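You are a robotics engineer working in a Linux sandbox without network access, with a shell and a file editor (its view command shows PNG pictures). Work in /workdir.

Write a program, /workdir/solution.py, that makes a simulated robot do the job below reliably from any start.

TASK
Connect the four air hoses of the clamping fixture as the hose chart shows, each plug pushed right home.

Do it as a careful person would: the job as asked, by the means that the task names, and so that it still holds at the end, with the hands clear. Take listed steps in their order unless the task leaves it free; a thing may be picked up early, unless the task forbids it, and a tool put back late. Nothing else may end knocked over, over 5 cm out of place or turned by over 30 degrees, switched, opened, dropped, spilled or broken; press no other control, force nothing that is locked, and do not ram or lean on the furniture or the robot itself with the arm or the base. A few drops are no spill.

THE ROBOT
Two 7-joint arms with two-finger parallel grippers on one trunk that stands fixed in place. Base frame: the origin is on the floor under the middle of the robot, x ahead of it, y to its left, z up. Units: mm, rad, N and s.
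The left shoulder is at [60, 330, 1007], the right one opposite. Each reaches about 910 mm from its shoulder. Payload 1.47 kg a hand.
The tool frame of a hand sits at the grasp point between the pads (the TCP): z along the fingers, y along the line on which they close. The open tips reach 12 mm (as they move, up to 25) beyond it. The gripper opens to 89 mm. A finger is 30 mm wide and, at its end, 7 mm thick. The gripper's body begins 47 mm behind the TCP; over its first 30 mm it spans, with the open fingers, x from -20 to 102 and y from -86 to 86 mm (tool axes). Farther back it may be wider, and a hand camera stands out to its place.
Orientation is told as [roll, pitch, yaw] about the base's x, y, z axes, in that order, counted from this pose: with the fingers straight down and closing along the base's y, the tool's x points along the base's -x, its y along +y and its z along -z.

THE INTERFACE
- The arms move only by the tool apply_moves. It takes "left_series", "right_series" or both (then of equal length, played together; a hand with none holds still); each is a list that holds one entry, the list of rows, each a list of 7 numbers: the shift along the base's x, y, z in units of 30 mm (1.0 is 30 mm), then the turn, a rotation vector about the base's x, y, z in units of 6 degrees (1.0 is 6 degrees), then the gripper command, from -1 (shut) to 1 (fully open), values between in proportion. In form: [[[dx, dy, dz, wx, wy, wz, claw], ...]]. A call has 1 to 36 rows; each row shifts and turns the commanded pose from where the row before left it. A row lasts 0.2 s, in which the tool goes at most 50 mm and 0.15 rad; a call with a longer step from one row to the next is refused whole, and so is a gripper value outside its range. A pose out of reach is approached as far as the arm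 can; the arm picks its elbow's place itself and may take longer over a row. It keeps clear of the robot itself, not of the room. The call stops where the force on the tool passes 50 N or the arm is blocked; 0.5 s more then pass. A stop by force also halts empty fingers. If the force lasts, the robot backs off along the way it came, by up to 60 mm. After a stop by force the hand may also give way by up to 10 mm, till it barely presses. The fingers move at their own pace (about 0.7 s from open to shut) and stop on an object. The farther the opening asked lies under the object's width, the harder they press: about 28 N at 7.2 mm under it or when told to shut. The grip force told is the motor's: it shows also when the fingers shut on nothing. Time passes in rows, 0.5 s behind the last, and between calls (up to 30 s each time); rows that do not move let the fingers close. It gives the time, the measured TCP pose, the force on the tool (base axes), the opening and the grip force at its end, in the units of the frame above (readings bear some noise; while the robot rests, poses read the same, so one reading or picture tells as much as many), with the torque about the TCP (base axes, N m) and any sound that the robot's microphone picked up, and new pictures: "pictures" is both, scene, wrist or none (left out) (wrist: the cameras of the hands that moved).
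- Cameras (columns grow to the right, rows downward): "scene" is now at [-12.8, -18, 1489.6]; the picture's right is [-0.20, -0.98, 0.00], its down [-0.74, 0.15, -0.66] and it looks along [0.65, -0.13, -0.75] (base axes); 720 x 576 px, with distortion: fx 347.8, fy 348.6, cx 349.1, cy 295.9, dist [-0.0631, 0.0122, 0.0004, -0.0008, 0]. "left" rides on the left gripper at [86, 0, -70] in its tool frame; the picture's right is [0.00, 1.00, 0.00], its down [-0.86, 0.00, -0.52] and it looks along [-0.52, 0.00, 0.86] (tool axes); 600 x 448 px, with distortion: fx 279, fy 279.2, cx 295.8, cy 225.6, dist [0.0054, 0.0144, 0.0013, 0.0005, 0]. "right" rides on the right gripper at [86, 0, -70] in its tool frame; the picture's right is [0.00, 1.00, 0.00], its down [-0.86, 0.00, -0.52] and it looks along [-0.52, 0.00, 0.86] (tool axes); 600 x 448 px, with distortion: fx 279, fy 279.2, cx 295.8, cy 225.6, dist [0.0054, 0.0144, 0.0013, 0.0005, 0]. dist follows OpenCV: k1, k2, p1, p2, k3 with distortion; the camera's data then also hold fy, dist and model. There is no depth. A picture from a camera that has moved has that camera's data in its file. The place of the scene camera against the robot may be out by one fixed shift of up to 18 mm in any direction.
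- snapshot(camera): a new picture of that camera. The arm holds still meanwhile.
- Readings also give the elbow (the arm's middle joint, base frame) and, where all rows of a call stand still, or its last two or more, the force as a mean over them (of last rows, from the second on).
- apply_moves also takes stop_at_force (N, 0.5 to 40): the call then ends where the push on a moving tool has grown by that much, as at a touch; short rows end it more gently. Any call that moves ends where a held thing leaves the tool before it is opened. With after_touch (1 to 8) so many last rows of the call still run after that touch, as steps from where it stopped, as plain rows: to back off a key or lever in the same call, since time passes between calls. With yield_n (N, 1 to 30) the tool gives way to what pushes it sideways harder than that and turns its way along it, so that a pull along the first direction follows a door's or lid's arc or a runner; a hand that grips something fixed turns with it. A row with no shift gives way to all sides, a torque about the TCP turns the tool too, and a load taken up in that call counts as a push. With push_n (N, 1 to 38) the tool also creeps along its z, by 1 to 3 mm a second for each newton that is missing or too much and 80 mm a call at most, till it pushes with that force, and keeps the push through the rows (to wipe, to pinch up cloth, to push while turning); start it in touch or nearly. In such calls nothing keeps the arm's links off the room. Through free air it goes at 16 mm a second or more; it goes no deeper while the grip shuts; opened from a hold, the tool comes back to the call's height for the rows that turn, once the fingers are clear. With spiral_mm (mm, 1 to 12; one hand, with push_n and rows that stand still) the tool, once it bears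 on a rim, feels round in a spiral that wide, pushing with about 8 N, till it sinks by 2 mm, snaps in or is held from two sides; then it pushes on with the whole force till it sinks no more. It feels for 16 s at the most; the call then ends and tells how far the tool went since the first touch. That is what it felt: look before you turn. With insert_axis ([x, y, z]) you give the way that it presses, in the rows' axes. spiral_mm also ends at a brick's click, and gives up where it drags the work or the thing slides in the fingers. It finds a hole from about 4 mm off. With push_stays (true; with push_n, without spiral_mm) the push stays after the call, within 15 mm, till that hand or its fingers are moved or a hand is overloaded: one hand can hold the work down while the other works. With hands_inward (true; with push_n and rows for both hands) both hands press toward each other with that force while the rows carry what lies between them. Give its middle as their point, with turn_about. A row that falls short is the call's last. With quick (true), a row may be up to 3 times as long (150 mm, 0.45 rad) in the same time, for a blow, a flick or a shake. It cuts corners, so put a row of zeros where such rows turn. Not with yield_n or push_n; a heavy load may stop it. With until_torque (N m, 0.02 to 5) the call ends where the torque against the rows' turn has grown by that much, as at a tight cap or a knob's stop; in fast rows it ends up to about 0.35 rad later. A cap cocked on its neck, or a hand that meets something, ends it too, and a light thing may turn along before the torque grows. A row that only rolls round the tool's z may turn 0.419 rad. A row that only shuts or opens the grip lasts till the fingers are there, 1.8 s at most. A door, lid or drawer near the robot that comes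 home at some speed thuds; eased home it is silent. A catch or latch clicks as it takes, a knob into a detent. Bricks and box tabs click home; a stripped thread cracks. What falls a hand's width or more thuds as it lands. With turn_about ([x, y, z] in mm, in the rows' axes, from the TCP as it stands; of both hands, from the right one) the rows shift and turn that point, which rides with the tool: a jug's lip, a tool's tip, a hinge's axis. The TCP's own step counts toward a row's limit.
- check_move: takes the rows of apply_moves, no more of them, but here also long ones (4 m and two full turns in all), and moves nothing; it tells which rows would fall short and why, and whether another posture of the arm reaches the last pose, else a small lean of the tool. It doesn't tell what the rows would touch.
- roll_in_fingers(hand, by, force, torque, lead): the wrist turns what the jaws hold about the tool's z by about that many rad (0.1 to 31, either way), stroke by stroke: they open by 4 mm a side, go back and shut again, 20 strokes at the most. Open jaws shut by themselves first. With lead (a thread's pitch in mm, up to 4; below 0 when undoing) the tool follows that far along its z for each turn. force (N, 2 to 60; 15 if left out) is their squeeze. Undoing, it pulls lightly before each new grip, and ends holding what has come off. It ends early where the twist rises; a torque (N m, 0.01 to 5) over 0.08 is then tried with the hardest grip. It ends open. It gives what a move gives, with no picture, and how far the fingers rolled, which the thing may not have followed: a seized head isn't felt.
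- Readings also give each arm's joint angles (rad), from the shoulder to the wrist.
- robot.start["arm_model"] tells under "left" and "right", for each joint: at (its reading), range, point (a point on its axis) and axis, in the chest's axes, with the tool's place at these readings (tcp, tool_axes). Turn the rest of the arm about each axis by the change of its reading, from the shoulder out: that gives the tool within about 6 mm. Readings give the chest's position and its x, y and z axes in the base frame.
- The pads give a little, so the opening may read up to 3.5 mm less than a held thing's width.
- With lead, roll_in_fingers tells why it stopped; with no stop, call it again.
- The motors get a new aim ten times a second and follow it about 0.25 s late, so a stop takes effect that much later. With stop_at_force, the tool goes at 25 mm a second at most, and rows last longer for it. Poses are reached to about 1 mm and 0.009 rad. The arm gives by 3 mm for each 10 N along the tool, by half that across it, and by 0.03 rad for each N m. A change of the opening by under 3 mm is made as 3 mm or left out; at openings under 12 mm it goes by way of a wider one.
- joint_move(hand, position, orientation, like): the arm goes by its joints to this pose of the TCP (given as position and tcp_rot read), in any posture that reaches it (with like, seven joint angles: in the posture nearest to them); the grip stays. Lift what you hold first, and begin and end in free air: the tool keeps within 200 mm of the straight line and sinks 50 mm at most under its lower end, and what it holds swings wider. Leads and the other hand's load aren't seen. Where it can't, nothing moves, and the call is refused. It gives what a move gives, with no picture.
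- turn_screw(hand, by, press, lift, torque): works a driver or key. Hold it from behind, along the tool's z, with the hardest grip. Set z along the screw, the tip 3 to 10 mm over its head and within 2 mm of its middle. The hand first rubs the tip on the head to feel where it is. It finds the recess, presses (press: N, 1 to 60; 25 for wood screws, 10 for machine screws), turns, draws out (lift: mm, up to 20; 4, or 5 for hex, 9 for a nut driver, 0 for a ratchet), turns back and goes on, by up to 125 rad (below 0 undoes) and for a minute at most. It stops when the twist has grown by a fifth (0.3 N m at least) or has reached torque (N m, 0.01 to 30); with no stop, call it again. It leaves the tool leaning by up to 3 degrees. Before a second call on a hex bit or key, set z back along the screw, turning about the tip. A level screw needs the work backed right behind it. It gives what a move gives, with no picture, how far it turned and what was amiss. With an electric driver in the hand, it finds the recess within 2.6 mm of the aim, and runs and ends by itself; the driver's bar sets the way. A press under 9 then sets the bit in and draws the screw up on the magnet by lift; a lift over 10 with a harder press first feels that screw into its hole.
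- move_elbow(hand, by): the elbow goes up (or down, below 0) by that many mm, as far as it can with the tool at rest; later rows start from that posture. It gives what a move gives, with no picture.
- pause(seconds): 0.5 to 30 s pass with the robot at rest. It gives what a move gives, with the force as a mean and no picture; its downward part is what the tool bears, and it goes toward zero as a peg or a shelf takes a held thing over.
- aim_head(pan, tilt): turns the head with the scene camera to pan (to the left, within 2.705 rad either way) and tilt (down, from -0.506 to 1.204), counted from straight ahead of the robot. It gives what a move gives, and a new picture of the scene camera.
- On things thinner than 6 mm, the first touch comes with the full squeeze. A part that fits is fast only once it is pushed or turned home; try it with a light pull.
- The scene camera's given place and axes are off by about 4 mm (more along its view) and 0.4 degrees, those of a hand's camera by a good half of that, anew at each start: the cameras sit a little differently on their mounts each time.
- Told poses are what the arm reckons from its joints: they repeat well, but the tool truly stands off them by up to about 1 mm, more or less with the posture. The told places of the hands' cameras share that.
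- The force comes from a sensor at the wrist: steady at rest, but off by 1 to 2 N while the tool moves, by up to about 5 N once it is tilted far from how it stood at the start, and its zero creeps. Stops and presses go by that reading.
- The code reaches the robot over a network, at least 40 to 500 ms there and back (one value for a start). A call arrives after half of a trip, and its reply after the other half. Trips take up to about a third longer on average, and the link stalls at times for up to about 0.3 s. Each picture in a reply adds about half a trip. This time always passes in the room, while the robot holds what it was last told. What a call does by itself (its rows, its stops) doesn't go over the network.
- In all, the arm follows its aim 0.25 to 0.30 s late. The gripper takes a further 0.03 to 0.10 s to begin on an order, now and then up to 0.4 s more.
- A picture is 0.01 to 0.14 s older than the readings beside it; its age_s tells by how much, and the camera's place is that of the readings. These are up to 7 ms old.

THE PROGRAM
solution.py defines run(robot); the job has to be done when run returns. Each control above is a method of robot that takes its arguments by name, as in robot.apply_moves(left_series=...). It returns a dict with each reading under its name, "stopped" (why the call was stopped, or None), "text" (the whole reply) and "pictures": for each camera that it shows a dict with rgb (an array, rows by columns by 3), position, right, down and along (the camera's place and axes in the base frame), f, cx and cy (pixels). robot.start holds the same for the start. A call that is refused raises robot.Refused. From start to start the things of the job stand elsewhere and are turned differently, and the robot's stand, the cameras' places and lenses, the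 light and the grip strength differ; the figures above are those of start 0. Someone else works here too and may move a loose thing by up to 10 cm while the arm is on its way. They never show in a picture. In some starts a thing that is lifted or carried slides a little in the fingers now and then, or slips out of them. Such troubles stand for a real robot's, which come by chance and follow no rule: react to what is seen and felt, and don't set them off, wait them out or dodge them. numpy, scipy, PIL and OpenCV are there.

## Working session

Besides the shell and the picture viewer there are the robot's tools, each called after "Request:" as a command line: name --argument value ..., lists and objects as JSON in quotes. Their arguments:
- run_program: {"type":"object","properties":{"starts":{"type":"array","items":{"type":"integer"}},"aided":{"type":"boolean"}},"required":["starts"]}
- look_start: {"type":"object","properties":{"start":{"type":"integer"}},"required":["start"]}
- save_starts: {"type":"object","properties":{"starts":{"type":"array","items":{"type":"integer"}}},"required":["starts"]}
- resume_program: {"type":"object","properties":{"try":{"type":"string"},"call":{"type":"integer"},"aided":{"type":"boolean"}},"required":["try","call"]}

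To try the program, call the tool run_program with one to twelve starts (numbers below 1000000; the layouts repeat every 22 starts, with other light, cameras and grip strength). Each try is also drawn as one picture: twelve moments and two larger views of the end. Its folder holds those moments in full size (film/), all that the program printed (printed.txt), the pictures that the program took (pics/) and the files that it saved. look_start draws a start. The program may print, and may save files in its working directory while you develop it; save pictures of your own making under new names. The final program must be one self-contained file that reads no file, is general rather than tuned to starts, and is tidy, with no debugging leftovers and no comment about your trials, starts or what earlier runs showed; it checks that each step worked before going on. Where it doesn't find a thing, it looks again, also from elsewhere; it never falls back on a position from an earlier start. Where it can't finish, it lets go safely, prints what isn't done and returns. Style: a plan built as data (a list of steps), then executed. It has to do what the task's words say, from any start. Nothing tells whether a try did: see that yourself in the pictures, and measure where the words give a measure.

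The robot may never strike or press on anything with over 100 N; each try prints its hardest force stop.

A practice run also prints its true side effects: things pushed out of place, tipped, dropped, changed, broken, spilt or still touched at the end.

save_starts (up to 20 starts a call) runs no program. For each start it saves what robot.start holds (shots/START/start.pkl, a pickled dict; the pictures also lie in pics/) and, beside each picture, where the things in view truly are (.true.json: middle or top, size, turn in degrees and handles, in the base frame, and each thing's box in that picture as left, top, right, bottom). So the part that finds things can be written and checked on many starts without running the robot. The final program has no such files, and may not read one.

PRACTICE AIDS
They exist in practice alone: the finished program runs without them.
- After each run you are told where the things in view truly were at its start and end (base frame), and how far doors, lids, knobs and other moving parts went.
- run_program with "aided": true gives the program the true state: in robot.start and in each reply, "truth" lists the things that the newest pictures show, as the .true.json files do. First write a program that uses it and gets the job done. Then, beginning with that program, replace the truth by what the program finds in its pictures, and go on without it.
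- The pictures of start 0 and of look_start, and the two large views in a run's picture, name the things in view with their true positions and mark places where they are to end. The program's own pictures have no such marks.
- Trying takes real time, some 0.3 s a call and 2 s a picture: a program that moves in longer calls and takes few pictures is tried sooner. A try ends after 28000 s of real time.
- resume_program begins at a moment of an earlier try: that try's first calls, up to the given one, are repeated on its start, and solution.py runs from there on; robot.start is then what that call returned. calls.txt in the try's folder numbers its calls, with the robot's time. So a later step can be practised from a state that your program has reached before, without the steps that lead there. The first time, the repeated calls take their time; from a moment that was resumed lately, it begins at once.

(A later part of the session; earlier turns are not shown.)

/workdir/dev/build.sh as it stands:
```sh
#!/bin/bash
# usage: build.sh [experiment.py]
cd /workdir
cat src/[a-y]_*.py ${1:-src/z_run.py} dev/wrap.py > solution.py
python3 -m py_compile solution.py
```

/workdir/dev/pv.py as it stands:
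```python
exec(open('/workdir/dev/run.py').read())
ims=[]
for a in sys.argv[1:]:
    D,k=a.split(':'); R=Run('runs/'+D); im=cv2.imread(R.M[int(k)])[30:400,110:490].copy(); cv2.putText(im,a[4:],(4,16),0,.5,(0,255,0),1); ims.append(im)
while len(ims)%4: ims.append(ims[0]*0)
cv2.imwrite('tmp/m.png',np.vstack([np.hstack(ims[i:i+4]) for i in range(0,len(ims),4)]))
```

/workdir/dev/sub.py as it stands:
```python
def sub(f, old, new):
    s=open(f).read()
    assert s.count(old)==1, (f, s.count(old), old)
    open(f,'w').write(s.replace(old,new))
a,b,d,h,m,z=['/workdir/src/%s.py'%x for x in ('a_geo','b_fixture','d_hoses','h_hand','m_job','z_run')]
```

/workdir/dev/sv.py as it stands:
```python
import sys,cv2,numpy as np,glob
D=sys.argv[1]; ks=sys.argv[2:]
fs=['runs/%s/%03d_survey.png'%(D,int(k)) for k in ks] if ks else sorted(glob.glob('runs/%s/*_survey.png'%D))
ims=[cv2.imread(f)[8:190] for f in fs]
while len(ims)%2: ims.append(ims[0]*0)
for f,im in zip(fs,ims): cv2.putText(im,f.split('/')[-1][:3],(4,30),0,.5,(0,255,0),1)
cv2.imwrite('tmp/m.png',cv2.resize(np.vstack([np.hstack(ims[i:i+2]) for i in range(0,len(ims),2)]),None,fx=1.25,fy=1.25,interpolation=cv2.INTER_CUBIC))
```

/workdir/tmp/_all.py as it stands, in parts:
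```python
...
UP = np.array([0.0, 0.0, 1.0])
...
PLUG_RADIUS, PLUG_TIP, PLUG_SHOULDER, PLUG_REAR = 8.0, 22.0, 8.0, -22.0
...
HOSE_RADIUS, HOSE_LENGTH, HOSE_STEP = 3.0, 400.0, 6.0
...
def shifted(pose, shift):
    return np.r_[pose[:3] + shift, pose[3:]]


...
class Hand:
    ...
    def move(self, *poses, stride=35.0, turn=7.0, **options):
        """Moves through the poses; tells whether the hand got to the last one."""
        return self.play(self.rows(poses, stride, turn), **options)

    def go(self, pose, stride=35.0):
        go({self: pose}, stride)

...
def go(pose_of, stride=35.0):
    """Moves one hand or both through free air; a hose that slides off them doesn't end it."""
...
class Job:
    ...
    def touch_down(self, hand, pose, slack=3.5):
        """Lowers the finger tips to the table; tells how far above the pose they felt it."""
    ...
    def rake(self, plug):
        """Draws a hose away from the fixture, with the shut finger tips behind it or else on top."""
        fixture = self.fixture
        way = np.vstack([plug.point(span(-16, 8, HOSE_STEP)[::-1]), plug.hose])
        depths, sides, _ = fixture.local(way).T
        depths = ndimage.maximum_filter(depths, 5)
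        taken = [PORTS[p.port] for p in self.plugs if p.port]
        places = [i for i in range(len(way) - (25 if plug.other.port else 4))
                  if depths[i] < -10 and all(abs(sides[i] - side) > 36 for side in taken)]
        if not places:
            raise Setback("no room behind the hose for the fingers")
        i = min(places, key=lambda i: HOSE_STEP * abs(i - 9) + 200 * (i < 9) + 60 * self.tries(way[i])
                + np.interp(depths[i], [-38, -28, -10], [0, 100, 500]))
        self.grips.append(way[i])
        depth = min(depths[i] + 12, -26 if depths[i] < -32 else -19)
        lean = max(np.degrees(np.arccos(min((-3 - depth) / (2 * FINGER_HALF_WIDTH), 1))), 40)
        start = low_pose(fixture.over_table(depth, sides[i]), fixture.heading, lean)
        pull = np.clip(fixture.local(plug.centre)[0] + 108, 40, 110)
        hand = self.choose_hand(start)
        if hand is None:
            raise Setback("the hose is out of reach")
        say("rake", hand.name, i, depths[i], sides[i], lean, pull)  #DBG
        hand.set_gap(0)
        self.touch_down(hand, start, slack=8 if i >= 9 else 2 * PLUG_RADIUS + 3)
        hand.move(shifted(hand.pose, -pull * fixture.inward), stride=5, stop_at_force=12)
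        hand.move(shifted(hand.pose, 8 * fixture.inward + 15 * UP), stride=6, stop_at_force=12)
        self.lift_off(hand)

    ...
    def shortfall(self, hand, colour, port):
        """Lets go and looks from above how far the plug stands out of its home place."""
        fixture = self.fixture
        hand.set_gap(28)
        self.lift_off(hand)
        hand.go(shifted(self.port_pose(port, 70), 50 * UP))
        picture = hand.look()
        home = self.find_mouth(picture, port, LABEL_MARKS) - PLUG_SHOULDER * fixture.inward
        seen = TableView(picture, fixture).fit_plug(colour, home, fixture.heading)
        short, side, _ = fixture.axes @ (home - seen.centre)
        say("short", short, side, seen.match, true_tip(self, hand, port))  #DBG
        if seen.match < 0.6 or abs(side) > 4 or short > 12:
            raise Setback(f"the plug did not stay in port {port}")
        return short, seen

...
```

```bash
cd /workdir; grep -v -E "press |cam |held|enter|grip|chart|Fixture" runs/032_start47/dbg.txt | sed 's/survey b.*| y \(.*\)| y/survey y \1 | y/' | cut -c1-130 | sed -n '18,80p'; python3 dev/pv.py $(grep -B1 "did not stay" runs/032_start47/dbg.txt | grep short | sed 's/ *\[\([0-9]*\)\].*/032_start47:\1/') $(grep hover runs/032_start47/dbg.txt | sed 's/ *\[\([0-9]*\)\].*/032_start47:\1/' | sed -n '2p;3p')
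```

```text
  [69] survey y 4:77-(-17,-159,-93):91 c41  | y (-103,343,66):94-2:80 c24
  [74] mouth 4 0.95 0.78 0.87
  [74] short 1.81 -0.93 0.52 ([675.0, -36.0, 787.0], 90)
yellow plug into port 4: the plug did not stay in port 4
  [78] survey y 4:78-(-17,-159,-93):92 c39  | y (-103,343,66):94-2:80 c23
  [83] mouth 4 1.06 0.74 0.87
  [83] short -0.17 -0.09 0.63 ([675.0, -36.0, 787.0], 90)
yellow plug into port 4: done
  [86] survey y 4:77-(-17,-160,-93):92 c40  | y 2:80-(-103,343,65):94 c24
  [91] mouth 2 -0.66 0.59 0.78
  [91] short 1.22 -0.54 0.68 ([675.0, 52.0, 786.0], 92)
  [124] mouth 2 -0.56 0.80 0.77
  [124] short -0.64 -1.49 0.71 ([675.0, 53.0, 787.0], 91)
yellow plug into port 2: done
  [127] survey y 4:77-(-19,-158,-93):91 c40  | y (-102,343,65):93-2:77 c26
  [132] mouth 1 -0.60 0.37 0.88
  [132] short 0.21 -0.25 0.97 ([675.0, 96.0, 787.0], 91)
blue plug into port 1: done
  [135] survey y 4:77-(-19,-158,-93):91 c40  | y 2:75-(-102,343,65):94 c28
make room for plug B: done
  [137] rake right 9 -14.65 -109.90 57.77 88.95
  [141] touch 2.78
make room for plug D: the plug had to be drawn from the fixture first
  [148] survey y 4:77-(-18,-157,-93):89 c39  | y 2:76-(-102,343,65):94 c26
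  [150] rake right 9 -13.82 -111.34 57.77 89.46
  [154] touch 1.58
make room for plug D: the plug had to be drawn from the fixture first
  [161] survey y 4:77-(-18,-158,-94):90 c41  | y 2:77-(-102,342,65):93 c27
  [163] rake right 0 -18.44 -166.89 57.77 89.26
  [167] touch 16.38
make room for plug D: the plug had to be drawn from the fixture first
  [174] survey y 4:78-(-21,-160,-95):92 c37  | y (-102,342,65):94-2:76 c26
make room for plug A: done
make room for plug C: done
  [176] rake right 2 -19.56 -156.34 57.77 86.87
  [180] touch 16.48
make room for plug D: the plug had to be drawn from the fixture first
  [187] survey y 4:77-(-21,-160,-96):93 c37  | y (-102,342,65):93-2:75 c27
  [192] mouth B -1.12 -0.26 0.80
  [192] short 0.07 -0.09 0.98 ([675.0, 195.0, 787.0], 91)
blue plug into port B: done
  [195] survey y 4:77-(-21,-160,-96):93 c38  | y 2:77-(-102,342,65):93 c27
  [199] hover [-163.4 -325.4] -82.26 m 0.99 vs survey [ 2.9 -0.2  0. ] room 99.00 true-seen [-1.  -0.9  0.8] 90
  [203] touch 1.30
  [207] mouth C 1.25 1.57 0.91
  [229] mouth C 1.47 1.93 0.87
  [229] short -0.26 0.46 0.98 ([675.0, -135.0, 788.0], 88)
blue plug into port C: done
  [232] survey y 4:78-(-22,-160,-96):88 c43  | y (-102,343,65):93-2:75 c28
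  [234] rake right 9 -14.16 -121.05 57.77 85.17
  [238] touch 5.98
yellow plug into port D: the plug had to be drawn from the fixture first
  [245] survey y 4:81-(-124,-156,-126):86 c40  | y 2:83-(-103,343,65):93 c22
  [245] place [-105.8 -259.4] -96.19 105.00 22.13
  [247] relay right [-7, 180] True
  [249] hover [-122.7 -155.7] -125.73 m 0.90 vs survey [-1.3  1.3  0. ] room 0 true-seen [ 2.2 -0.2  0.8] 90
  [253] touch 16.81
  [254] touch 6.91
  [256] pinch 16.00
yellow plug into port D: the plug had to be laid free first
  [266] survey y (-108,-249,-104):95-4:77 c41  | y (-103,342,65):93-2:84 c20
  [270] hover [-108.4 -251.2] -102.89 m 0.95 vs survey [1.5 0.3 0. ] room 99.00 true-seen [-0.8 -0.5  1.8] 85
  [274] touch 1.20
```

View /workdir/tmp/m.png

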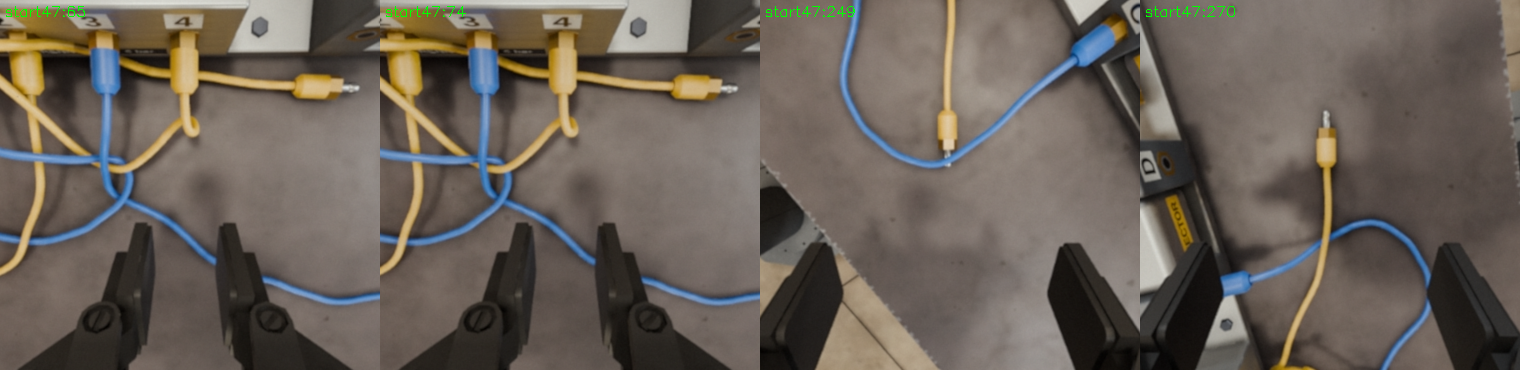

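```bash
cd /workdir && python3 - <<'E'
exec(open('/workdir/dev/sub.py').read())
sub(m,"depth = min(depths[i] + 12, -26 if depths[i] < -32 else -19)","depth = min(depths[i] + 12, -26 if depths[i] < -32 else -17)")
sub(m,'''        self.touch_down(hand, start, slack=8 if i >= 9 else 2 * PLUG_RADIUS + 3)
        hand.move(shifted(hand.pose, -pull * fixture.inward), stride=5, stop_at_force=12)
''','''        height = self.touch_down(hand, start, slack=12 if i >= 9 else 2 * PLUG_RADIUS + 3)
        if height and height > HOSE_RADIUS + 1:
            hand.go(shifted(hand.pose, -1.5 * UP))
        hand.move(shifted(hand.pose, -pull * fixture.inward), stride=5, stop_at_force=12)
''')
sub(m,"if seen.match < 0.6 or abs(side) > 4 or short > 12:","if seen.match < (0.45 if hand.snapped else 0.6) or abs(side) > 4 or short > 12:")
E
dev/build.sh; cp -r src src_v6
```

```text
(no output)
```

Request:
run_program --starts '[74,75,77,82,83,84,85,69,70,79,80,87]'

```text
start 74: the program ran to its end; ended at 1089 s after 462 calls; force stops 0; side effects: none; picture: runs/033_start74/film.png
truly, at the start (base frame, mm): blue air hose middle [612.0, 177.0, 743.0]; blue hose plug middle [578.0, 395.0, 748.0], turned -171.0 degrees; blue hose plug middle [645.0, -40.0, 748.0], turned 9.0 degrees; yellow air hose middle [480.0, 43.0, 743.0]; yellow hose plug middle [452.0, 261.0, 748.0], turned 7.0 degrees; yellow hose plug middle [508.0, -175.0, 748.0], turned -171.0 degrees; blue air hose middle [542.0, -92.0, 744.0]; blue hose plug middle [502.0, 124.0, 748.0], turned -166.0 degrees; blue hose plug middle [555.0, -311.0, 748.0], turned -4.0 degrees; yellow air hose middle [604.0, -222.0, 743.0]; yellow hose plug middle [573.0, -5.0, 748.0], turned 8.0 degrees
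truly, at the end (base frame, mm): blue air hose middle [564.0, 85.0, 765.0]; blue hose plug middle [675.0, 145.0, 787.0], turned -88.0 degrees; blue hose plug middle [675.0, 46.0, 787.0], turned 93.0 degrees; yellow air hose middle [575.0, 114.0, 767.0]; yellow hose plug middle [674.0, 242.0, 788.0], turned -91.0 degrees; yellow hose plug middle [674.0, 2.0, 787.0], turned -96.0 degrees; blue air hose middle [564.0, -122.0, 765.0]; blue hose plug middle [675.0, -42.0, 787.0], turned -87.0 degrees; blue hose plug middle [675.0, -185.0, 787.0], turned -90.0 degrees; yellow air hose middle [568.0, -189.0, 764.0]; yellow hose plug middle [674.0, -86.0, 787.0], turned -86.0 degrees; yellow hose plug middle [675.0, -282.0, 787.0], turned -94.0 degrees
make room for plug 1: the plug had to be drawn from the fixture first
blue plug into port 1: the plug had to be laid free first
yellow plug into port 4: the plug had to be laid free first
yellow plug into port 2: the hose slipped out of the fingers
blue plug into port 1: the plug had to be laid free first
blue plug into port 3: the fingers came down on something
make room for plug D: the hose slipped out of the fingers
blue plug into port C: the plug had to be laid free first
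yellow plug into port A: the hose had to be drawn back onto the table first

start 75: the program ran to its end; ended at 751 s after 360 calls; force stops 0; side effects: none; picture: runs/033_start75/film.png
truly, at the start (base frame, mm): blue air hose middle [610.0, 234.0, 743.0]; blue hose plug middle [574.0, 451.0, 748.0], turned -170.0 degrees; blue hose plug middle [647.0, 17.0, 748.0], turned 9.0 degrees; yellow air hose middle [524.0, 287.0, 743.0]; yellow hose plug middle [526.0, 507.0, 748.0], turned -1.0 degrees; yellow hose plug middle [521.0, 67.0, 748.0], turned -179.0 degrees; blue air hose middle [561.0, 31.0, 745.0]; blue hose plug middle [588.0, 248.0, 748.0], turned 175.0 degrees; blue hose plug middle [514.0, -184.0, 748.0], turned -25.0 degrees; yellow air hose middle [528.0, -68.0, 743.0]; yellow hose plug middle [488.0, 148.0, 748.0], turned 2.0 degrees; yellow hose plug middle [568.0, -285.0, 748.0], turned 6.0 degrees
truly, at the end (base frame, mm): blue air hose middle [590.0, 143.0, 774.0]; blue hose plug middle [675.0, 245.0, 787.0], turned 87.0 degrees; blue hose plug middle [674.0, 146.0, 787.0], turned -87.0 degrees; yellow air hose middle [574.0, 215.0, 773.0]; yellow hose plug middle [675.0, 342.0, 787.0], turned -93.0 degrees; yellow hose plug middle [675.0, 102.0, 787.0], turned -90.0 degrees; blue air hose middle [566.0, -18.0, 763.0]; blue hose plug middle [674.0, 58.0, 787.0], turned -85.0 degrees; blue hose plug middle [675.0, -85.0, 787.0], turned -87.0 degrees; yellow air hose middle [568.0, -90.0, 767.0]; yellow hose plug middle [675.0, 14.0, 787.0], turned -86.0 degrees; yellow hose plug middle [675.0, -182.0, 787.0], turned -87.0 degrees
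make room for plug 1: the plug had to be drawn from the fixture first
blue plug into port 3: the plug had to be laid free first
yellow plug into port 2: the plug had to be laid free first
blue plug into port B: the plug had to be laid free first

start 77: the program ran to its end; ended at 774 s after 329 calls; force stops 0; side effects: none; picture: runs/033_start77/film.png
truly, at the start (base frame, mm): blue air hose middle [606.0, 93.0, 743.0]; blue hose plug middle [600.0, 313.0, 748.0], turned -178.0 degrees; blue hose plug middle [612.0, -127.0, 748.0], turned 1.0 degrees; yellow air hose middle [546.0, -26.0, 743.0]; yellow hose plug middle [563.0, 193.0, 748.0], turned -5.0 degrees; yellow hose plug middle [529.0, -245.0, 748.0], turned 176.0 degrees; blue air hose middle [493.0, -168.0, 743.0]; blue hose plug middle [497.0, 52.0, 748.0], turned 179.0 degrees; blue hose plug middle [489.0, -388.0, 748.0], turned -1.0 degrees; yellow air hose middle [586.0, -278.0, 743.0]; yellow hose plug middle [556.0, -60.0, 748.0], turned 8.0 degrees; yellow hose plug middle [615.0, -496.0, 748.0], turned -172.0 degrees
truly, at the end (base frame, mm): blue air hose middle [562.0, 38.0, 764.0]; blue hose plug middle [674.0, 95.0, 787.0], turned -87.0 degrees; blue hose plug middle [675.0, -4.0, 787.0], turned 93.0 degrees; yellow air hose middle [574.0, 65.0, 771.0]; yellow hose plug middle [675.0, 192.0, 787.0], turned -91.0 degrees; yellow hose plug middle [675.0, -48.0, 787.0], turned -92.0 degrees; blue air hose middle [564.0, -171.0, 765.0]; blue hose plug middle [674.0, -92.0, 787.0], turned -82.0 degrees; blue hose plug middle [675.0, -235.0, 787.0], turned -87.0 degrees; yellow air hose middle [569.0, -240.0, 764.0]; yellow hose plug middle [675.0, -136.0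, 787.0], turned -90.0 degrees; yellow hose plug middle [675.0, -332.0, 787.0], turned -92.0 degrees
blue plug into port 3: the plug had to be laid free first
blue plug into port 3: the plug had to be laid free first

start 82: the program ran to its end; ended at 727 s after 371 calls; force stops 0; side effects: none; picture: runs/033_start82/film.png
truly, at the start (base frame, mm): blue air hose middle [566.0, 74.0, 743.0]; blue hose plug middle [556.0, 294.0, 748.0], turned -177.0 degrees; blue hose plug middle [578.0, -145.0, 748.0], turned 3.0 degrees; yellow air hose middle [426.0, 116.0, 743.0]; yellow hose plug middle [449.0, 334.0, 748.0], turned -6.0 degrees; yellow hose plug middle [402.0, -103.0, 748.0], turned 174.0 degrees; blue air hose middle [516.0, -96.0, 743.0]; blue hose plug middle [529.0, 124.0, 748.0], turned 177.0 degrees; blue hose plug middle [504.0, -315.0, 748.0], turned -3.0 degrees; yellow air hose middle [605.0, -190.0, 743.0]; yellow hose plug middle [606.0, 30.0, 748.0], turned 0.0 degrees; yellow hose plug middle [604.0, -410.0, 748.0], turned -180.0 degrees
truly, at the end (base frame, mm): blue air hose middle [515.0, 86.0, 765.0]; blue hose plug middle [625.0, 145.0, 787.0], turned 87.0 degrees; blue hose plug middle [625.0, 46.0, 787.0], turned 94.0 degrees; yellow air hose middle [526.0, 116.0, 764.0]; yellow hose plug middle [625.0, 242.0, 787.0], turned -91.0 degrees; yellow hose plug middle [625.0, 2.0, 787.0], turned -92.0 degrees; blue air hose middle [515.0, -107.0, 768.0]; blue hose plug middle [625.0, -42.0, 787.0], turned 92.0 degrees; blue hose plug middle [624.0, -185.0, 787.0], turned 89.0 degrees; yellow air hose middle [520.0, -178.0, 771.0]; yellow hose plug middle [625.0, -86.0, 787.0], turned 90.0 degrees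; yellow hose plug middle [625.0, -282.0, 788.0], turned 92.0 degrees
make room for plug 4: the plug had to be drawn from the fixture first
blue plug into port 1: the plug had to be laid free first
yellow plug into port 4: the fingers came down on something
yellow plug into port 4: the plug had to be laid free first

start 83: the program ran to its end; ended at 716 s after 374 calls; force stops 0; side effects: none; picture: runs/033_start83/film.png
truly, at the start (base frame, mm): blue air hose middle [609.0, 93.0, 743.0]; blue hose plug middle [609.0, 313.0, 748.0], turned -180.0 degrees; blue hose plug middle [610.0, -127.0, 748.0], turned 0.0 degrees; yellow air hose middle [494.0, -12.0, 743.0]; yellow hose plug middle [478.0, 207.0, 748.0], turned 4.0 degrees; yellow hose plug middle [509.0, -232.0, 748.0], turned -175.0 degrees; blue air hose middle [526.0, -318.0, 743.0]; blue hose plug middle [551.0, -99.0, 748.0], turned 174.0 degrees; blue hose plug middle [502.0, -537.0, 748.0], turned -6.0 degrees; yellow air hose middle [647.0, -283.0, 743.0]; yellow hose plug middle [639.0, -63.0, 748.0], turned 2.0 degrees; yellow hose plug middle [655.0, -503.0, 748.0], turned -177.0 degrees
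truly, at the end (base frame, mm): blue air hose middle [563.0, 38.0, 764.0]; blue hose plug middle [675.0, 96.0, 787.0], turned -92.0 degrees; blue hose plug middle [675.0, -4.0, 787.0], turned -92.0 degrees; yellow air hose middle [583.0, 48.0, 773.0]; yellow hose plug middle [675.0, 192.0, 787.0], turned -87.0 degrees; yellow hose plug middle [674.0, -48.0, 787.0], turned 90.0 degrees; blue air hose middle [569.0, -139.0, 772.0]; blue hose plug middle [674.0, -91.0, 787.0], turned -84.0 degrees; blue hose plug middle [675.0, -235.0, 787.0], turned -86.0 degrees; yellow air hose middle [568.0, -239.0, 766.0]; yellow hose plug middle [674.0, -136.0, 787.0], turned -89.0 degrees; yellow hose plug middle [675.0, -332.0, 787.0], turned -90.0 degrees
make room for plug 4: the plug had to be drawn from the fixture first
yellow plug into port 4: the plug had to be laid free first
blue plug into port 1: the plug had to be laid free first
yellow plug into port 2: the plug had to be laid free first

start 84: the program ran to its end; ended at 928 s after 414 calls; force stops 0; side effects: none; picture: runs/033_start84/film.png
truly, at the start (base frame, mm): blue air hose middle [611.0, 112.0, 744.0]; blue hose plug middle [599.0, 331.0, 748.0], turned 5.0 degrees; blue hose plug middle [579.0, -105.0, 748.0], turned 161.0 degrees; yellow air hose middle [522.0, 59.0, 743.0]; yellow hose plug middle [498.0, 277.0, 748.0], turned 6.0 degrees; yellow hose plug middle [546.0, -160.0, 748.0], turned -173.0 degrees; blue air hose middle [469.0, -98.0, 743.0]; blue hose plug middle [472.0, 122.0, 748.0], turned 179.0 degrees; blue hose plug middle [466.0, -318.0, 748.0], turned -1.0 degrees; yellow air hose middle [633.0, -179.0, 743.0]; yellow hose plug middle [639.0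, 40.0, 748.0], turned -2.0 degrees; yellow hose plug middle [623.0, -399.0, 748.0], turned 179.0 degrees
truly, at the end (base frame, mm): blue air hose middle [563.0, 92.0, 764.0]; blue hose plug middle [675.0, 145.0, 787.0], turned 91.0 degrees; blue hose plug middle [675.0, 46.0, 787.0], turned 91.0 degrees; yellow air hose middle [573.0, 115.0, 774.0]; yellow hose plug middle [675.0, 242.0, 788.0], turned -96.0 degrees; yellow hose plug middle [674.0, 2.0, 787.0], turned -91.0 degrees; blue air hose middle [565.0, -121.0, 764.0]; blue hose plug middle [675.0, -42.0, 787.0], turned 87.0 degrees; blue hose plug middle [675.0, -185.0, 787.0], turned -87.0 degrees; yellow air hose middle [571.0, -190.0, 763.0]; yellow hose plug middle [675.0, -86.0, 787.0], turned -87.0 degrees; yellow hose plug middle [675.0, -282.0, 787.0], turned -86.0 degrees
make room for plug 4: the plug had to be drawn from the fixture first
yellow plug into port 4: the plug had to be laid free first
blue plug into port 1: the fingers came down on something
blue plug into port 1: the plug had to be laid free first
make room for plug D: the plug had to be drawn from the fixture first
yellow plug into port A: the hose slipped out of the fingers

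start 85: the program ran to its end; ended at 830 s after 358 calls; force stops 0; side effects: none; picture: runs/033_start85/film.png
truly, at the start (base frame, mm): blue air hose middle [605.0, 252.0, 744.0]; blue hose plug middle [569.0, 469.0, 748.0], turned 11.0 degrees; blue hose plug middle [623.0, 33.0, 748.0], turned -177.0 degrees; yellow air hose middle [568.0, 127.0, 744.0]; yellow hose plug middle [584.0, 347.0, 748.0], turned -5.0 degrees; yellow hose plug middle [532.0, -90.0, 748.0], turned 165.0 degrees; blue air hose middle [578.0, -234.0, 744.0]; blue hose plug middle [598.0, -15.0, 748.0], turned 171.0 degrees; blue hose plug middle [575.0, -454.0, 748.0], turned 0.0 degrees; yellow air hose middle [640.0, -19.0, 743.0]; yellow hose plug middle [656.0, 200.0, 748.0], turned -4.0 degrees; yellow hose plug middle [621.0, -238.0, 748.0], turned 177.0 degrees
truly, at the end (base frame, mm): blue air hose middle [562.0, 137.0, 764.0]; blue hose plug middle [675.0, 195.0, 787.0], turned -85.0 degrees; blue hose plug middle [675.0, 96.0, 787.0], turned 104.0 degrees; yellow air hose middle [575.0, 166.0, 765.0]; yellow hose plug middle [674.0, 292.0, 788.0], turned -94.0 degrees; yellow hose plug middle [675.0, 52.0, 787.0], turned -93.0 degrees; blue air hose middle [564.0, -57.0, 771.0]; blue hose plug middle [675.0, 8.0, 787.0], turned -91.0 degrees; blue hose plug middle [675.0, -135.0, 787.0], turned -92.0 degrees; yellow air hose middle [568.0, -139.0, 765.0]; yellow hose plug middle [674.0, -36.0, 787.0], turned -88.0 degrees; yellow hose plug middle [674.0, -231.0, 787.0], turned -87.0 degrees
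make room for plug 4: the plug had to be drawn from the fixture first
blue plug into port 3: the plug had to be laid free first
blue plug into port 1: the plug had to be laid free first

start 69: the program ran to its end; ended at 840 s after 347 calls; force stops 0; side effects: none; picture: runs/033_start69/film.png
truly, at the start (base frame, mm): blue air hose middle [544.0, 81.0, 746.0]; blue hose plug middle [566.0, 293.0, 748.0], turned -166.0 degrees; blue hose plug middle [568.0, -120.0, 748.0], turned 23.0 degrees; yellow air hose middle [579.0, 193.0, 745.0]; yellow hose plug middle [597.0, 412.0, 748.0], turned 172.0 degrees; yellow hose plug middle [584.0, -26.0, 748.0], turned 6.0 degrees; blue air hose middle [518.0, -29.0, 745.0]; blue hose plug middle [486.0, 186.0, 748.0], turned 15.0 degrees; blue hose plug middle [519.0, -248.0, 748.0], turned 179.0 degrees; yellow air hose middle [614.0, -56.0, 743.0]; yellow hose plug middle [645.0, 162.0, 748.0], turned -8.0 degrees; yellow hose plug middle [584.0, -274.0, 748.0], turned 173.0 degrees
truly, at the end (base frame, mm): blue air hose middle [585.0, 97.0, 766.0]; blue hose plug middle [674.0, 195.0, 787.0], turned -88.0 degrees; blue hose plug middle [675.0, 95.0, 787.0], turned 92.0 degrees; yellow air hose middle [576.0, 164.0, 763.0]; yellow hose plug middle [674.0, 292.0, 787.0], turned -87.0 degrees; yellow hose plug middle [675.0, 52.0, 787.0], turned 98.0 degrees; blue air hose middle [573.0, -64.0, 765.0]; blue hose plug middle [675.0, 8.0, 787.0], turned -93.0 degrees; blue hose plug middle [674.0, -135.0, 787.0], turned -93.0 degrees; yellow air hose middle [591.0, -92.0, 772.0]; yellow hose plug middle [675.0, -36.0, 787.0], turned -83.0 degrees; yellow hose plug middle [675.0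, -232.0, 788.0], turned -78.0 degrees
make room for plug 4: the plug had to be drawn from the fixture first
blue plug into port 1: the plug had to be laid free first
blue plug into port B: the plug had to be laid free first

start 70: the program ran to its end; ended at 897 s after 380 calls; force stops 0; side effects: none; picture: runs/033_start70/film.png
truly, at the start (base frame, mm): blue air hose middle [621.0, 232.0, 744.0]; blue hose plug middle [635.0, 452.0, 748.0], turned 177.0 degrees; blue hose plug middle [611.0, 13.0, 748.0], turned -2.0 degrees; yellow air hose middle [539.0, 229.0, 745.0]; yellow hose plug middle [519.0, 448.0, 748.0], turned 3.0 degrees; yellow hose plug middle [588.0, 17.0, 748.0], turned -146.0 degrees; blue air hose middle [537.0, 20.0, 743.0]; blue hose plug middle [580.0, 236.0, 748.0], turned 169.0 degrees; blue hose plug middle [497.0, -196.0, 748.0], turned -11.0 degrees; yellow air hose middle [620.0, -83.0, 743.0]; yellow hose plug middle [636.0, 137.0, 748.0], turned -4.0 degrees; yellow hose plug middle [605.0, -302.0, 748.0], turned 177.0 degrees
truly, at the end (base frame, mm): blue air hose middle [563.0, 185.0, 765.0]; blue hose plug middle [674.0, 245.0, 787.0], turned -85.0 degrees; blue hose plug middle [675.0, 146.0, 787.0], turned 93.0 degrees; yellow air hose middle [629.0, 214.0, 793.0]; yellow hose plug middle [675.0, 342.0, 787.0], turned 90.0 degrees; yellow hose plug middle [675.0, 102.0, 787.0], turned -91.0 degrees; blue air hose middle [571.0, -13.0, 776.0]; blue hose plug middle [675.0, 59.0, 787.0], turned -93.0 degrees; blue hose plug middle [675.0, -85.0, 787.0], turned -90.0 degrees; yellow air hose middle [607.0, -31.0, 778.0]; yellow hose plug middle [675.0, 15.0, 787.0], turned 96.0 degrees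; yellow hose plug middle [675.0, -181.0, 787.0], turned -91.0 degrees
make room for plug 4: the plug had to be drawn from the fixture first
blue plug into port 1: the plug had to be laid free first
yellow plug into port A: the hose had to be drawn back onto the table first
yellow plug into port A: the plug had to be laid free first
check the hoses against the chart: 2 of 4 hoses are connected
check the hoses against the chart: 2 of 4 hoses are connected
check the hoses against the chart: 2 of 4 hoses are connected
check the hoses against the chart: 2 of 4 hoses are connected
Not done: the yellow hose from 2 to A.
Not done: the yellow hose from 4 to D.

start 79: the program ran to its end; ended at 2622 s after 1083 calls; force stops 0; side effects: airfx plug on the floor; airfx plug c on the floor; picture: runs/033_start79/film.png
truly, at the start (base frame, mm): blue air hose middle [625.0, 230.0, 743.0]; blue hose plug middle [593.0, 447.0, 748.0], turned 8.0 degrees; blue hose plug middle [656.0, 12.0, 748.0], turned 7.0 degrees; yellow air hose middle [604.0, 144.0, 745.0]; yellow hose plug middle [594.0, 364.0, 748.0], turned 2.0 degrees; yellow hose plug middle [622.0, -75.0, 748.0], turned -160.0 degrees; blue air hose middle [508.0, -41.0, 743.0]; blue hose plug middle [553.0, 174.0, 748.0], turned 168.0 degrees; blue hose plug middle [463.0, -257.0, 748.0], turned -12.0 degrees; yellow air hose middle [606.0, -40.0, 744.0]; yellow hose plug middle [646.0, 176.0, 748.0], turned 176.0 degrees; yellow hose plug middle [579.0, -258.0, 748.0], turned -7.0 degrees
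truly, at the end (base frame, mm): blue air hose middle [569.0, 128.0, 764.0]; blue hose plug middle [675.0, 195.0, 787.0], turned -87.0 degrees; blue hose plug middle [675.0, 96.0, 787.0], turned 91.0 degrees; yellow air hose middle [580.0, 150.0, 769.0]; yellow hose plug middle [674.0, 292.0, 787.0], turned -87.0 degrees; yellow hose plug middle [675.0, 53.0, 787.0], turned -96.0 degrees; blue air hose middle [322.0, 115.0, 7.0]; blue hose plug middle [283.0, -98.0, 8.0], turned -19.0 degrees; blue hose plug middle [301.0, 331.0, 8.0], turned -168.0 degrees; yellow air hose middle [550.0, -92.0, 758.0]; yellow hose plug middle [540.0, 114.0, 748.0], turned -6.0 degrees; yellow hose plug middle [675.0, -232.0, 787.0], turned -89.0 degrees
 blue hose is not in view
blue plug into port C: a loose blue hose is not in view
blue plug into port C: a loose blue hose is not in view
blue plug into port C: a loose blue hose is not in view
blue plug into port C: a loose blue hose is not in view
blue plug into port C: a loose blue hose is not in view
blue plug into port C: a loose blue hose is not in view
blue plug into port C: a loose blue hose is not in view
blue plug into port C: a loose blue hose is not in view
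check the hoses against the chart: 2 of 4 hoses are connected
check the hoses against the chart: 2 of 4 hoses are connected
make room for plug 3: a loose blue hose is not in view
make room for plug 3: a loose blue hose is not in view
make room for plug 3: a loose blue hose is not in view
make room for plug 3: a loose blue hose is not in view
yellow plug into port 4: the hose caught
yellow plug into port 4: the fingers came down on something
yellow plug into port 4: the hose caught
blue plug into port 3: a loose blue hose is not in view
blue plug into port 3: a loose blue hose is not in view
blue plug into port 3: a loose blue hose is not in view
yellow plug into port 4: the fingers came down on something
yellow plug into port 4: the hose caught
yellow plug into port 4: the hose caught
blue plug into port 3: a loose blue hose is not in view
blue plug into port 3: a loose blue hose is not in view
blue plug into port 3: a loose blue hose is not in view
yellow plug into port 4: the hose caught
yellow plug into port 4: the hose caught
blue plug into port 3: a loose blue hose is not in view
blue plug into port 3: a loose blue hose is not in view
make room for plug C: a loose blue hose is not in view
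make room for plug C: a loose blue hose is not in view
make room for plug C: a loose blue hose is not in view
make room for plug C: a loose blue hose is not in view
blue plug into port C: a loose blue hose is not in view
blue plug into port C: a loose blue hose is not in view
blue plug into port C: a loose blue hose is not in view
blue plug into port C: a loose blue hose is not in view
blue plug into port C: a loose blue hose is not in view
blue plug into port C: a loose blue hose is not in view
blue plug into port C: a loose blue hose is not in view
blue plug into port C: a loose blue hose is not in view
check the hoses against the chart: 2 of 4 hoses are connected
check the hoses against the chart: 2 of 4 hoses are connected
Not done: the blue hose from 3 to C.
Not done: the yellow hose from 4 to D.

start 80: the program ran to its end; ended at 1121 s after 481 calls; force stops 0; side effects: none; picture: runs/033_start80/film.png
truly, at the start (base frame, mm): blue air hose middle [560.0, 71.0, 744.0]; blue hose plug middle [544.0, 288.0, 748.0], turned -159.0 degrees; blue hose plug middle [555.0, -149.0, 748.0], turned -2.0 degrees; yellow air hose middle [540.0, 201.0, 743.0]; yellow hose plug middle [555.0, 420.0, 748.0], turned -2.0 degrees; yellow hose plug middle [494.0, -14.0, 748.0], turned -20.0 degrees; blue air hose middle [571.0, -114.0, 744.0]; blue hose plug middle [587.0, 105.0, 748.0], turned -4.0 degrees; blue hose plug middle [550.0, -332.0, 748.0], turned 175.0 degrees; yellow air hose middle [606.0, -191.0, 744.0]; yellow hose plug middle [666.0, 21.0, 748.0], turned -18.0 degrees; yellow hose plug middle [556.0, -405.0, 748.0], turned 170.0 degrees
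truly, at the end (base frame, mm): blue air hose middle [603.0, 36.0, 777.0]; blue hose plug middle [675.0, 145.0, 787.0], turned -89.0 degrees; blue hose plug middle [675.0, 46.0, 787.0], turned 91.0 degrees; yellow air hose middle [575.0, 116.0, 765.0]; yellow hose plug middle [675.0, 242.0, 787.0], turned -88.0 degrees; yellow hose plug middle [674.0, 2.0, 787.0], turned 102.0 degrees; blue air hose middle [578.0, -134.0, 819.0]; blue hose plug middle [675.0, -42.0, 787.0], turned -90.0 degrees; blue hose plug middle [675.0, -185.0, 787.0], turned 92.0 degrees; yellow air hose middle [568.0, -190.0, 765.0]; yellow hose plug middle [675.0, -86.0, 787.0], turned -87.0 degrees; yellow hose plug middle [675.0, -282.0, 787.0], turned -86.0 degrees
make room for plug 4: the plug had to be drawn from the fixture first
blue plug into port 3: the plug had to be laid free first
blue plug into port 1: the plug had to be laid free first
blue plug into port 1: the plug had to be laid free first
blue plug into port 1: the plug had to be laid free first
blue plug into port 1: the plug had to be laid free first
blue plug into port B: the plug had to be laid free first
blue plug into port B: the plug had to be laid free first
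blue plug into port C: the hose had to be drawn back onto the table first

start 87: the program ran to its end; ended at 970 s after 412 calls; force stops 0; side effects: none; picture: runs/033_start87/film.png
truly, at the start (base frame, mm): blue air hose middle [457.0, 64.0, 745.0]; blue hose plug middle [453.0, 283.0, 748.0], turned -172.0 degrees; blue hose plug middle [462.0, -154.0, 748.0], turned 4.0 degrees; yellow air hose middle [531.0, 160.0, 743.0]; yellow hose plug middle [489.0, 376.0, 748.0], turned 11.0 degrees; yellow hose plug middle [573.0, -56.0, 748.0], turned -169.0 degrees; blue air hose middle [444.0, -88.0, 745.0]; blue hose plug middle [447.0, 132.0, 748.0], turned -179.0 degrees; blue hose plug middle [451.0, -308.0, 748.0], turned 5.0 degrees; yellow air hose middle [488.0, -87.0, 743.0]; yellow hose plug middle [493.0, 132.0, 748.0], turned -2.0 degrees; yellow hose plug middle [483.0, -307.0, 748.0], turned 179.0 degrees
truly, at the end (base frame, mm): blue air hose middle [511.0, 135.0, 766.0]; blue hose plug middle [624.0, 195.0, 787.0], turned -96.0 degrees; blue hose plug middle [623.0, 96.0, 787.0], turned 91.0 degrees; yellow air hose middle [525.0, 177.0, 768.0]; yellow hose plug middle [625.0, 292.0, 787.0], turned 93.0 degrees; yellow hose plug middle [624.0, 52.0, 787.0], turned -84.0 degrees; blue air hose middle [514.0, -72.0, 767.0]; blue hose plug middle [625.0, 8.0, 787.0], turned 89.0 degrees; blue hose plug middle [625.0, -135.0, 787.0], turned 85.0 degrees; yellow air hose middle [518.0, -133.0, 767.0]; yellow hose plug middle [625.0, -36.0, 787.0], turned -89.0 degrees; yellow hose plug middle [625.0, -232.0, 787.0], turned -89.0 degrees
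make room for plug 2: the plug had to be drawn from the fixture first
yellow plug into port 4: the plug had to be laid free first
blue plug into port 1: the plug had to be laid free first
blue plug into port 1: the plug had to be laid free first
blue plug into port 3: the plug had to be laid free first
```

```bash
cd /workdir; grep -n "port 1: done" -B16 runs/033_start87/dbg.txt | cut -c1-130; grep -v -E "press |cam |mouth|held|enter|short|survey|grip|chart|Fixture|hover" runs/033_start79/dbg.txt | cut -c1-130 | sed -n '5,62p'; python3 dev/sv.py 033_start79 $(ls runs/033_start79/*survey.png | xargs -n1 basename | sed 's/_survey.png//' | sort -n | head -12)
```

```text
104-  [193] touch 0.80
105-  [195] grip 16.00
106-  [197] mouth 1 -1.98 0.81 0.91
107-  [197] held right slide -0.47 side 0.05 m 0.96 gap 16.00
108-  [201] enter 0 0 5.73 [-0.6  0.2 -0.2] 
109-  [202]      press [5.5 1.  0.1] [-3.7  0.5 -0. ] [2.2 0.2 0.1]   
110-  [203]      press [7.7 0.8 0.2] [-5.1  0.4  1.1] [ 2.  -0.3 -0.1]   
111-  [204]      press [8.8 0.6 0.5] [-6.6  0.7  1.9] [ 2.9 -0.6 -0.3]   
112-  [205]      press [9.3 0.7 0.4] [-9.6  0.5  2.5] [ 4.4 -1.  -0.3]   
113-  [206]      press [9.7 1.1 0.2] [-11.8  -0.4   3.5] [ 6.  -2.3  0. ]   
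114-  [207]      press [10.4  0.6  0.4] [-13.5   0.8   2.6] [ 7.3 -3.5  0.3]   
115-  [208]      press [10.8  0.5  0.3] [-16.5   0.6   3.4] [ 8.9 -4.6  0.7]   
116-  [209]      press [11.2  0.2  0.3] [-18.1   1.7   2.6] [10.5 -5.6  1.3]   
117-  [210]      press [13.7  0.6  0.1] [-15.3   3.1   1.2] [10.  -6.9  2.1]  SNAP 
118-  [215] mouth 1 -1.90 1.01 0.89
119-  [215] short 1.28 -0.22 0.98 
120:blue plug into port 1: done
  [22] touch 0.16
make room for plug 1: the plug had to be drawn from the fixture first
make room for plug 2: done
make room for plug 1: done
make room for plug 4: done
make room for plug 3: done
  [37] touch 0.70
  [40] HEARD thud, thud, thud
yellow plug into port 2: done
  [72] place [-149.9  -41.9] -104.89 75.00 24.79
  [74] relay left [-7, 0] True
  [80] touch 5.51
  [82] pinch 16.00
blue plug into port 1: the plug had to be laid free first
  [97] place [-199.5  173.9] 95.89 105.00 21.03
  [99] relay left [-7, 0] True
  [105] touch 1.71
  [107] pinch 15.60
yellow plug into port 4: the plug had to be laid free first
  [122] place [-185.4  -33.3] -94.03 30.00 27.12
  [124] relay left [-7, 180] True
  [130] touch 0.81
  [132] pinch 15.60
blue plug into port 1: the plug had to be laid free first
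  [147] place [-208.5  -55.6] -98.04 30.00 26.37
  [149] relay right [-7, 180] True
  [155] touch 5.41
  [157] pinch 16.00
blue plug into port 1: the plug had to be laid free first
  [172] place [-219.3  184.9] 102.61 30.00 23.23
  [174] relay left [-7, 180] True
yellow plug into port 4: the plug is not where it was seen
  [186] place [-219.1  185.2] 102.53 30.00 23.83
  [188] relay left [2, 180] True
yellow plug into port 4: the plug is not where it was seen
blue plug into port 3: a loose blue hose is not in view
blue plug into port 3: a loose blue hose is not in view
blue plug into port 3: a loose blue hose is not in view
yellow plug into port 4: the plug is not where it was seen
yellow plug into port 4: the plug is not where it was seen
  [260] touch 0.50
blue plug into port 1: done
  [293] place [-207.8  193.5] 94.24 30.00 23.55
  [295] relay left [-7, 180] True
  [301] touch 6.11
  [303] pinch 15.60
yellow plug into port 4: the plug had to be laid free first
blue plug into port 3: a loose blue hose is not in view
blue plug into port 3: a loose blue hose is not in view
blue plug into port 3: a loose blue hose is not in view
  [345] place [-100.7  198.9] 64.93 75.00 22.44
  [347] relay left [-24, 180] True
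  [353] touch 5.71
  [355] pinch 15.60
yellow plug into port 4: the plug had to be laid free first
  [370] place [-123.1  -21.3] -67.31 140.00 13.65
  [373] relay right [-7, 180] True
yellow plug into port 4: the plug is not where it was seen
```

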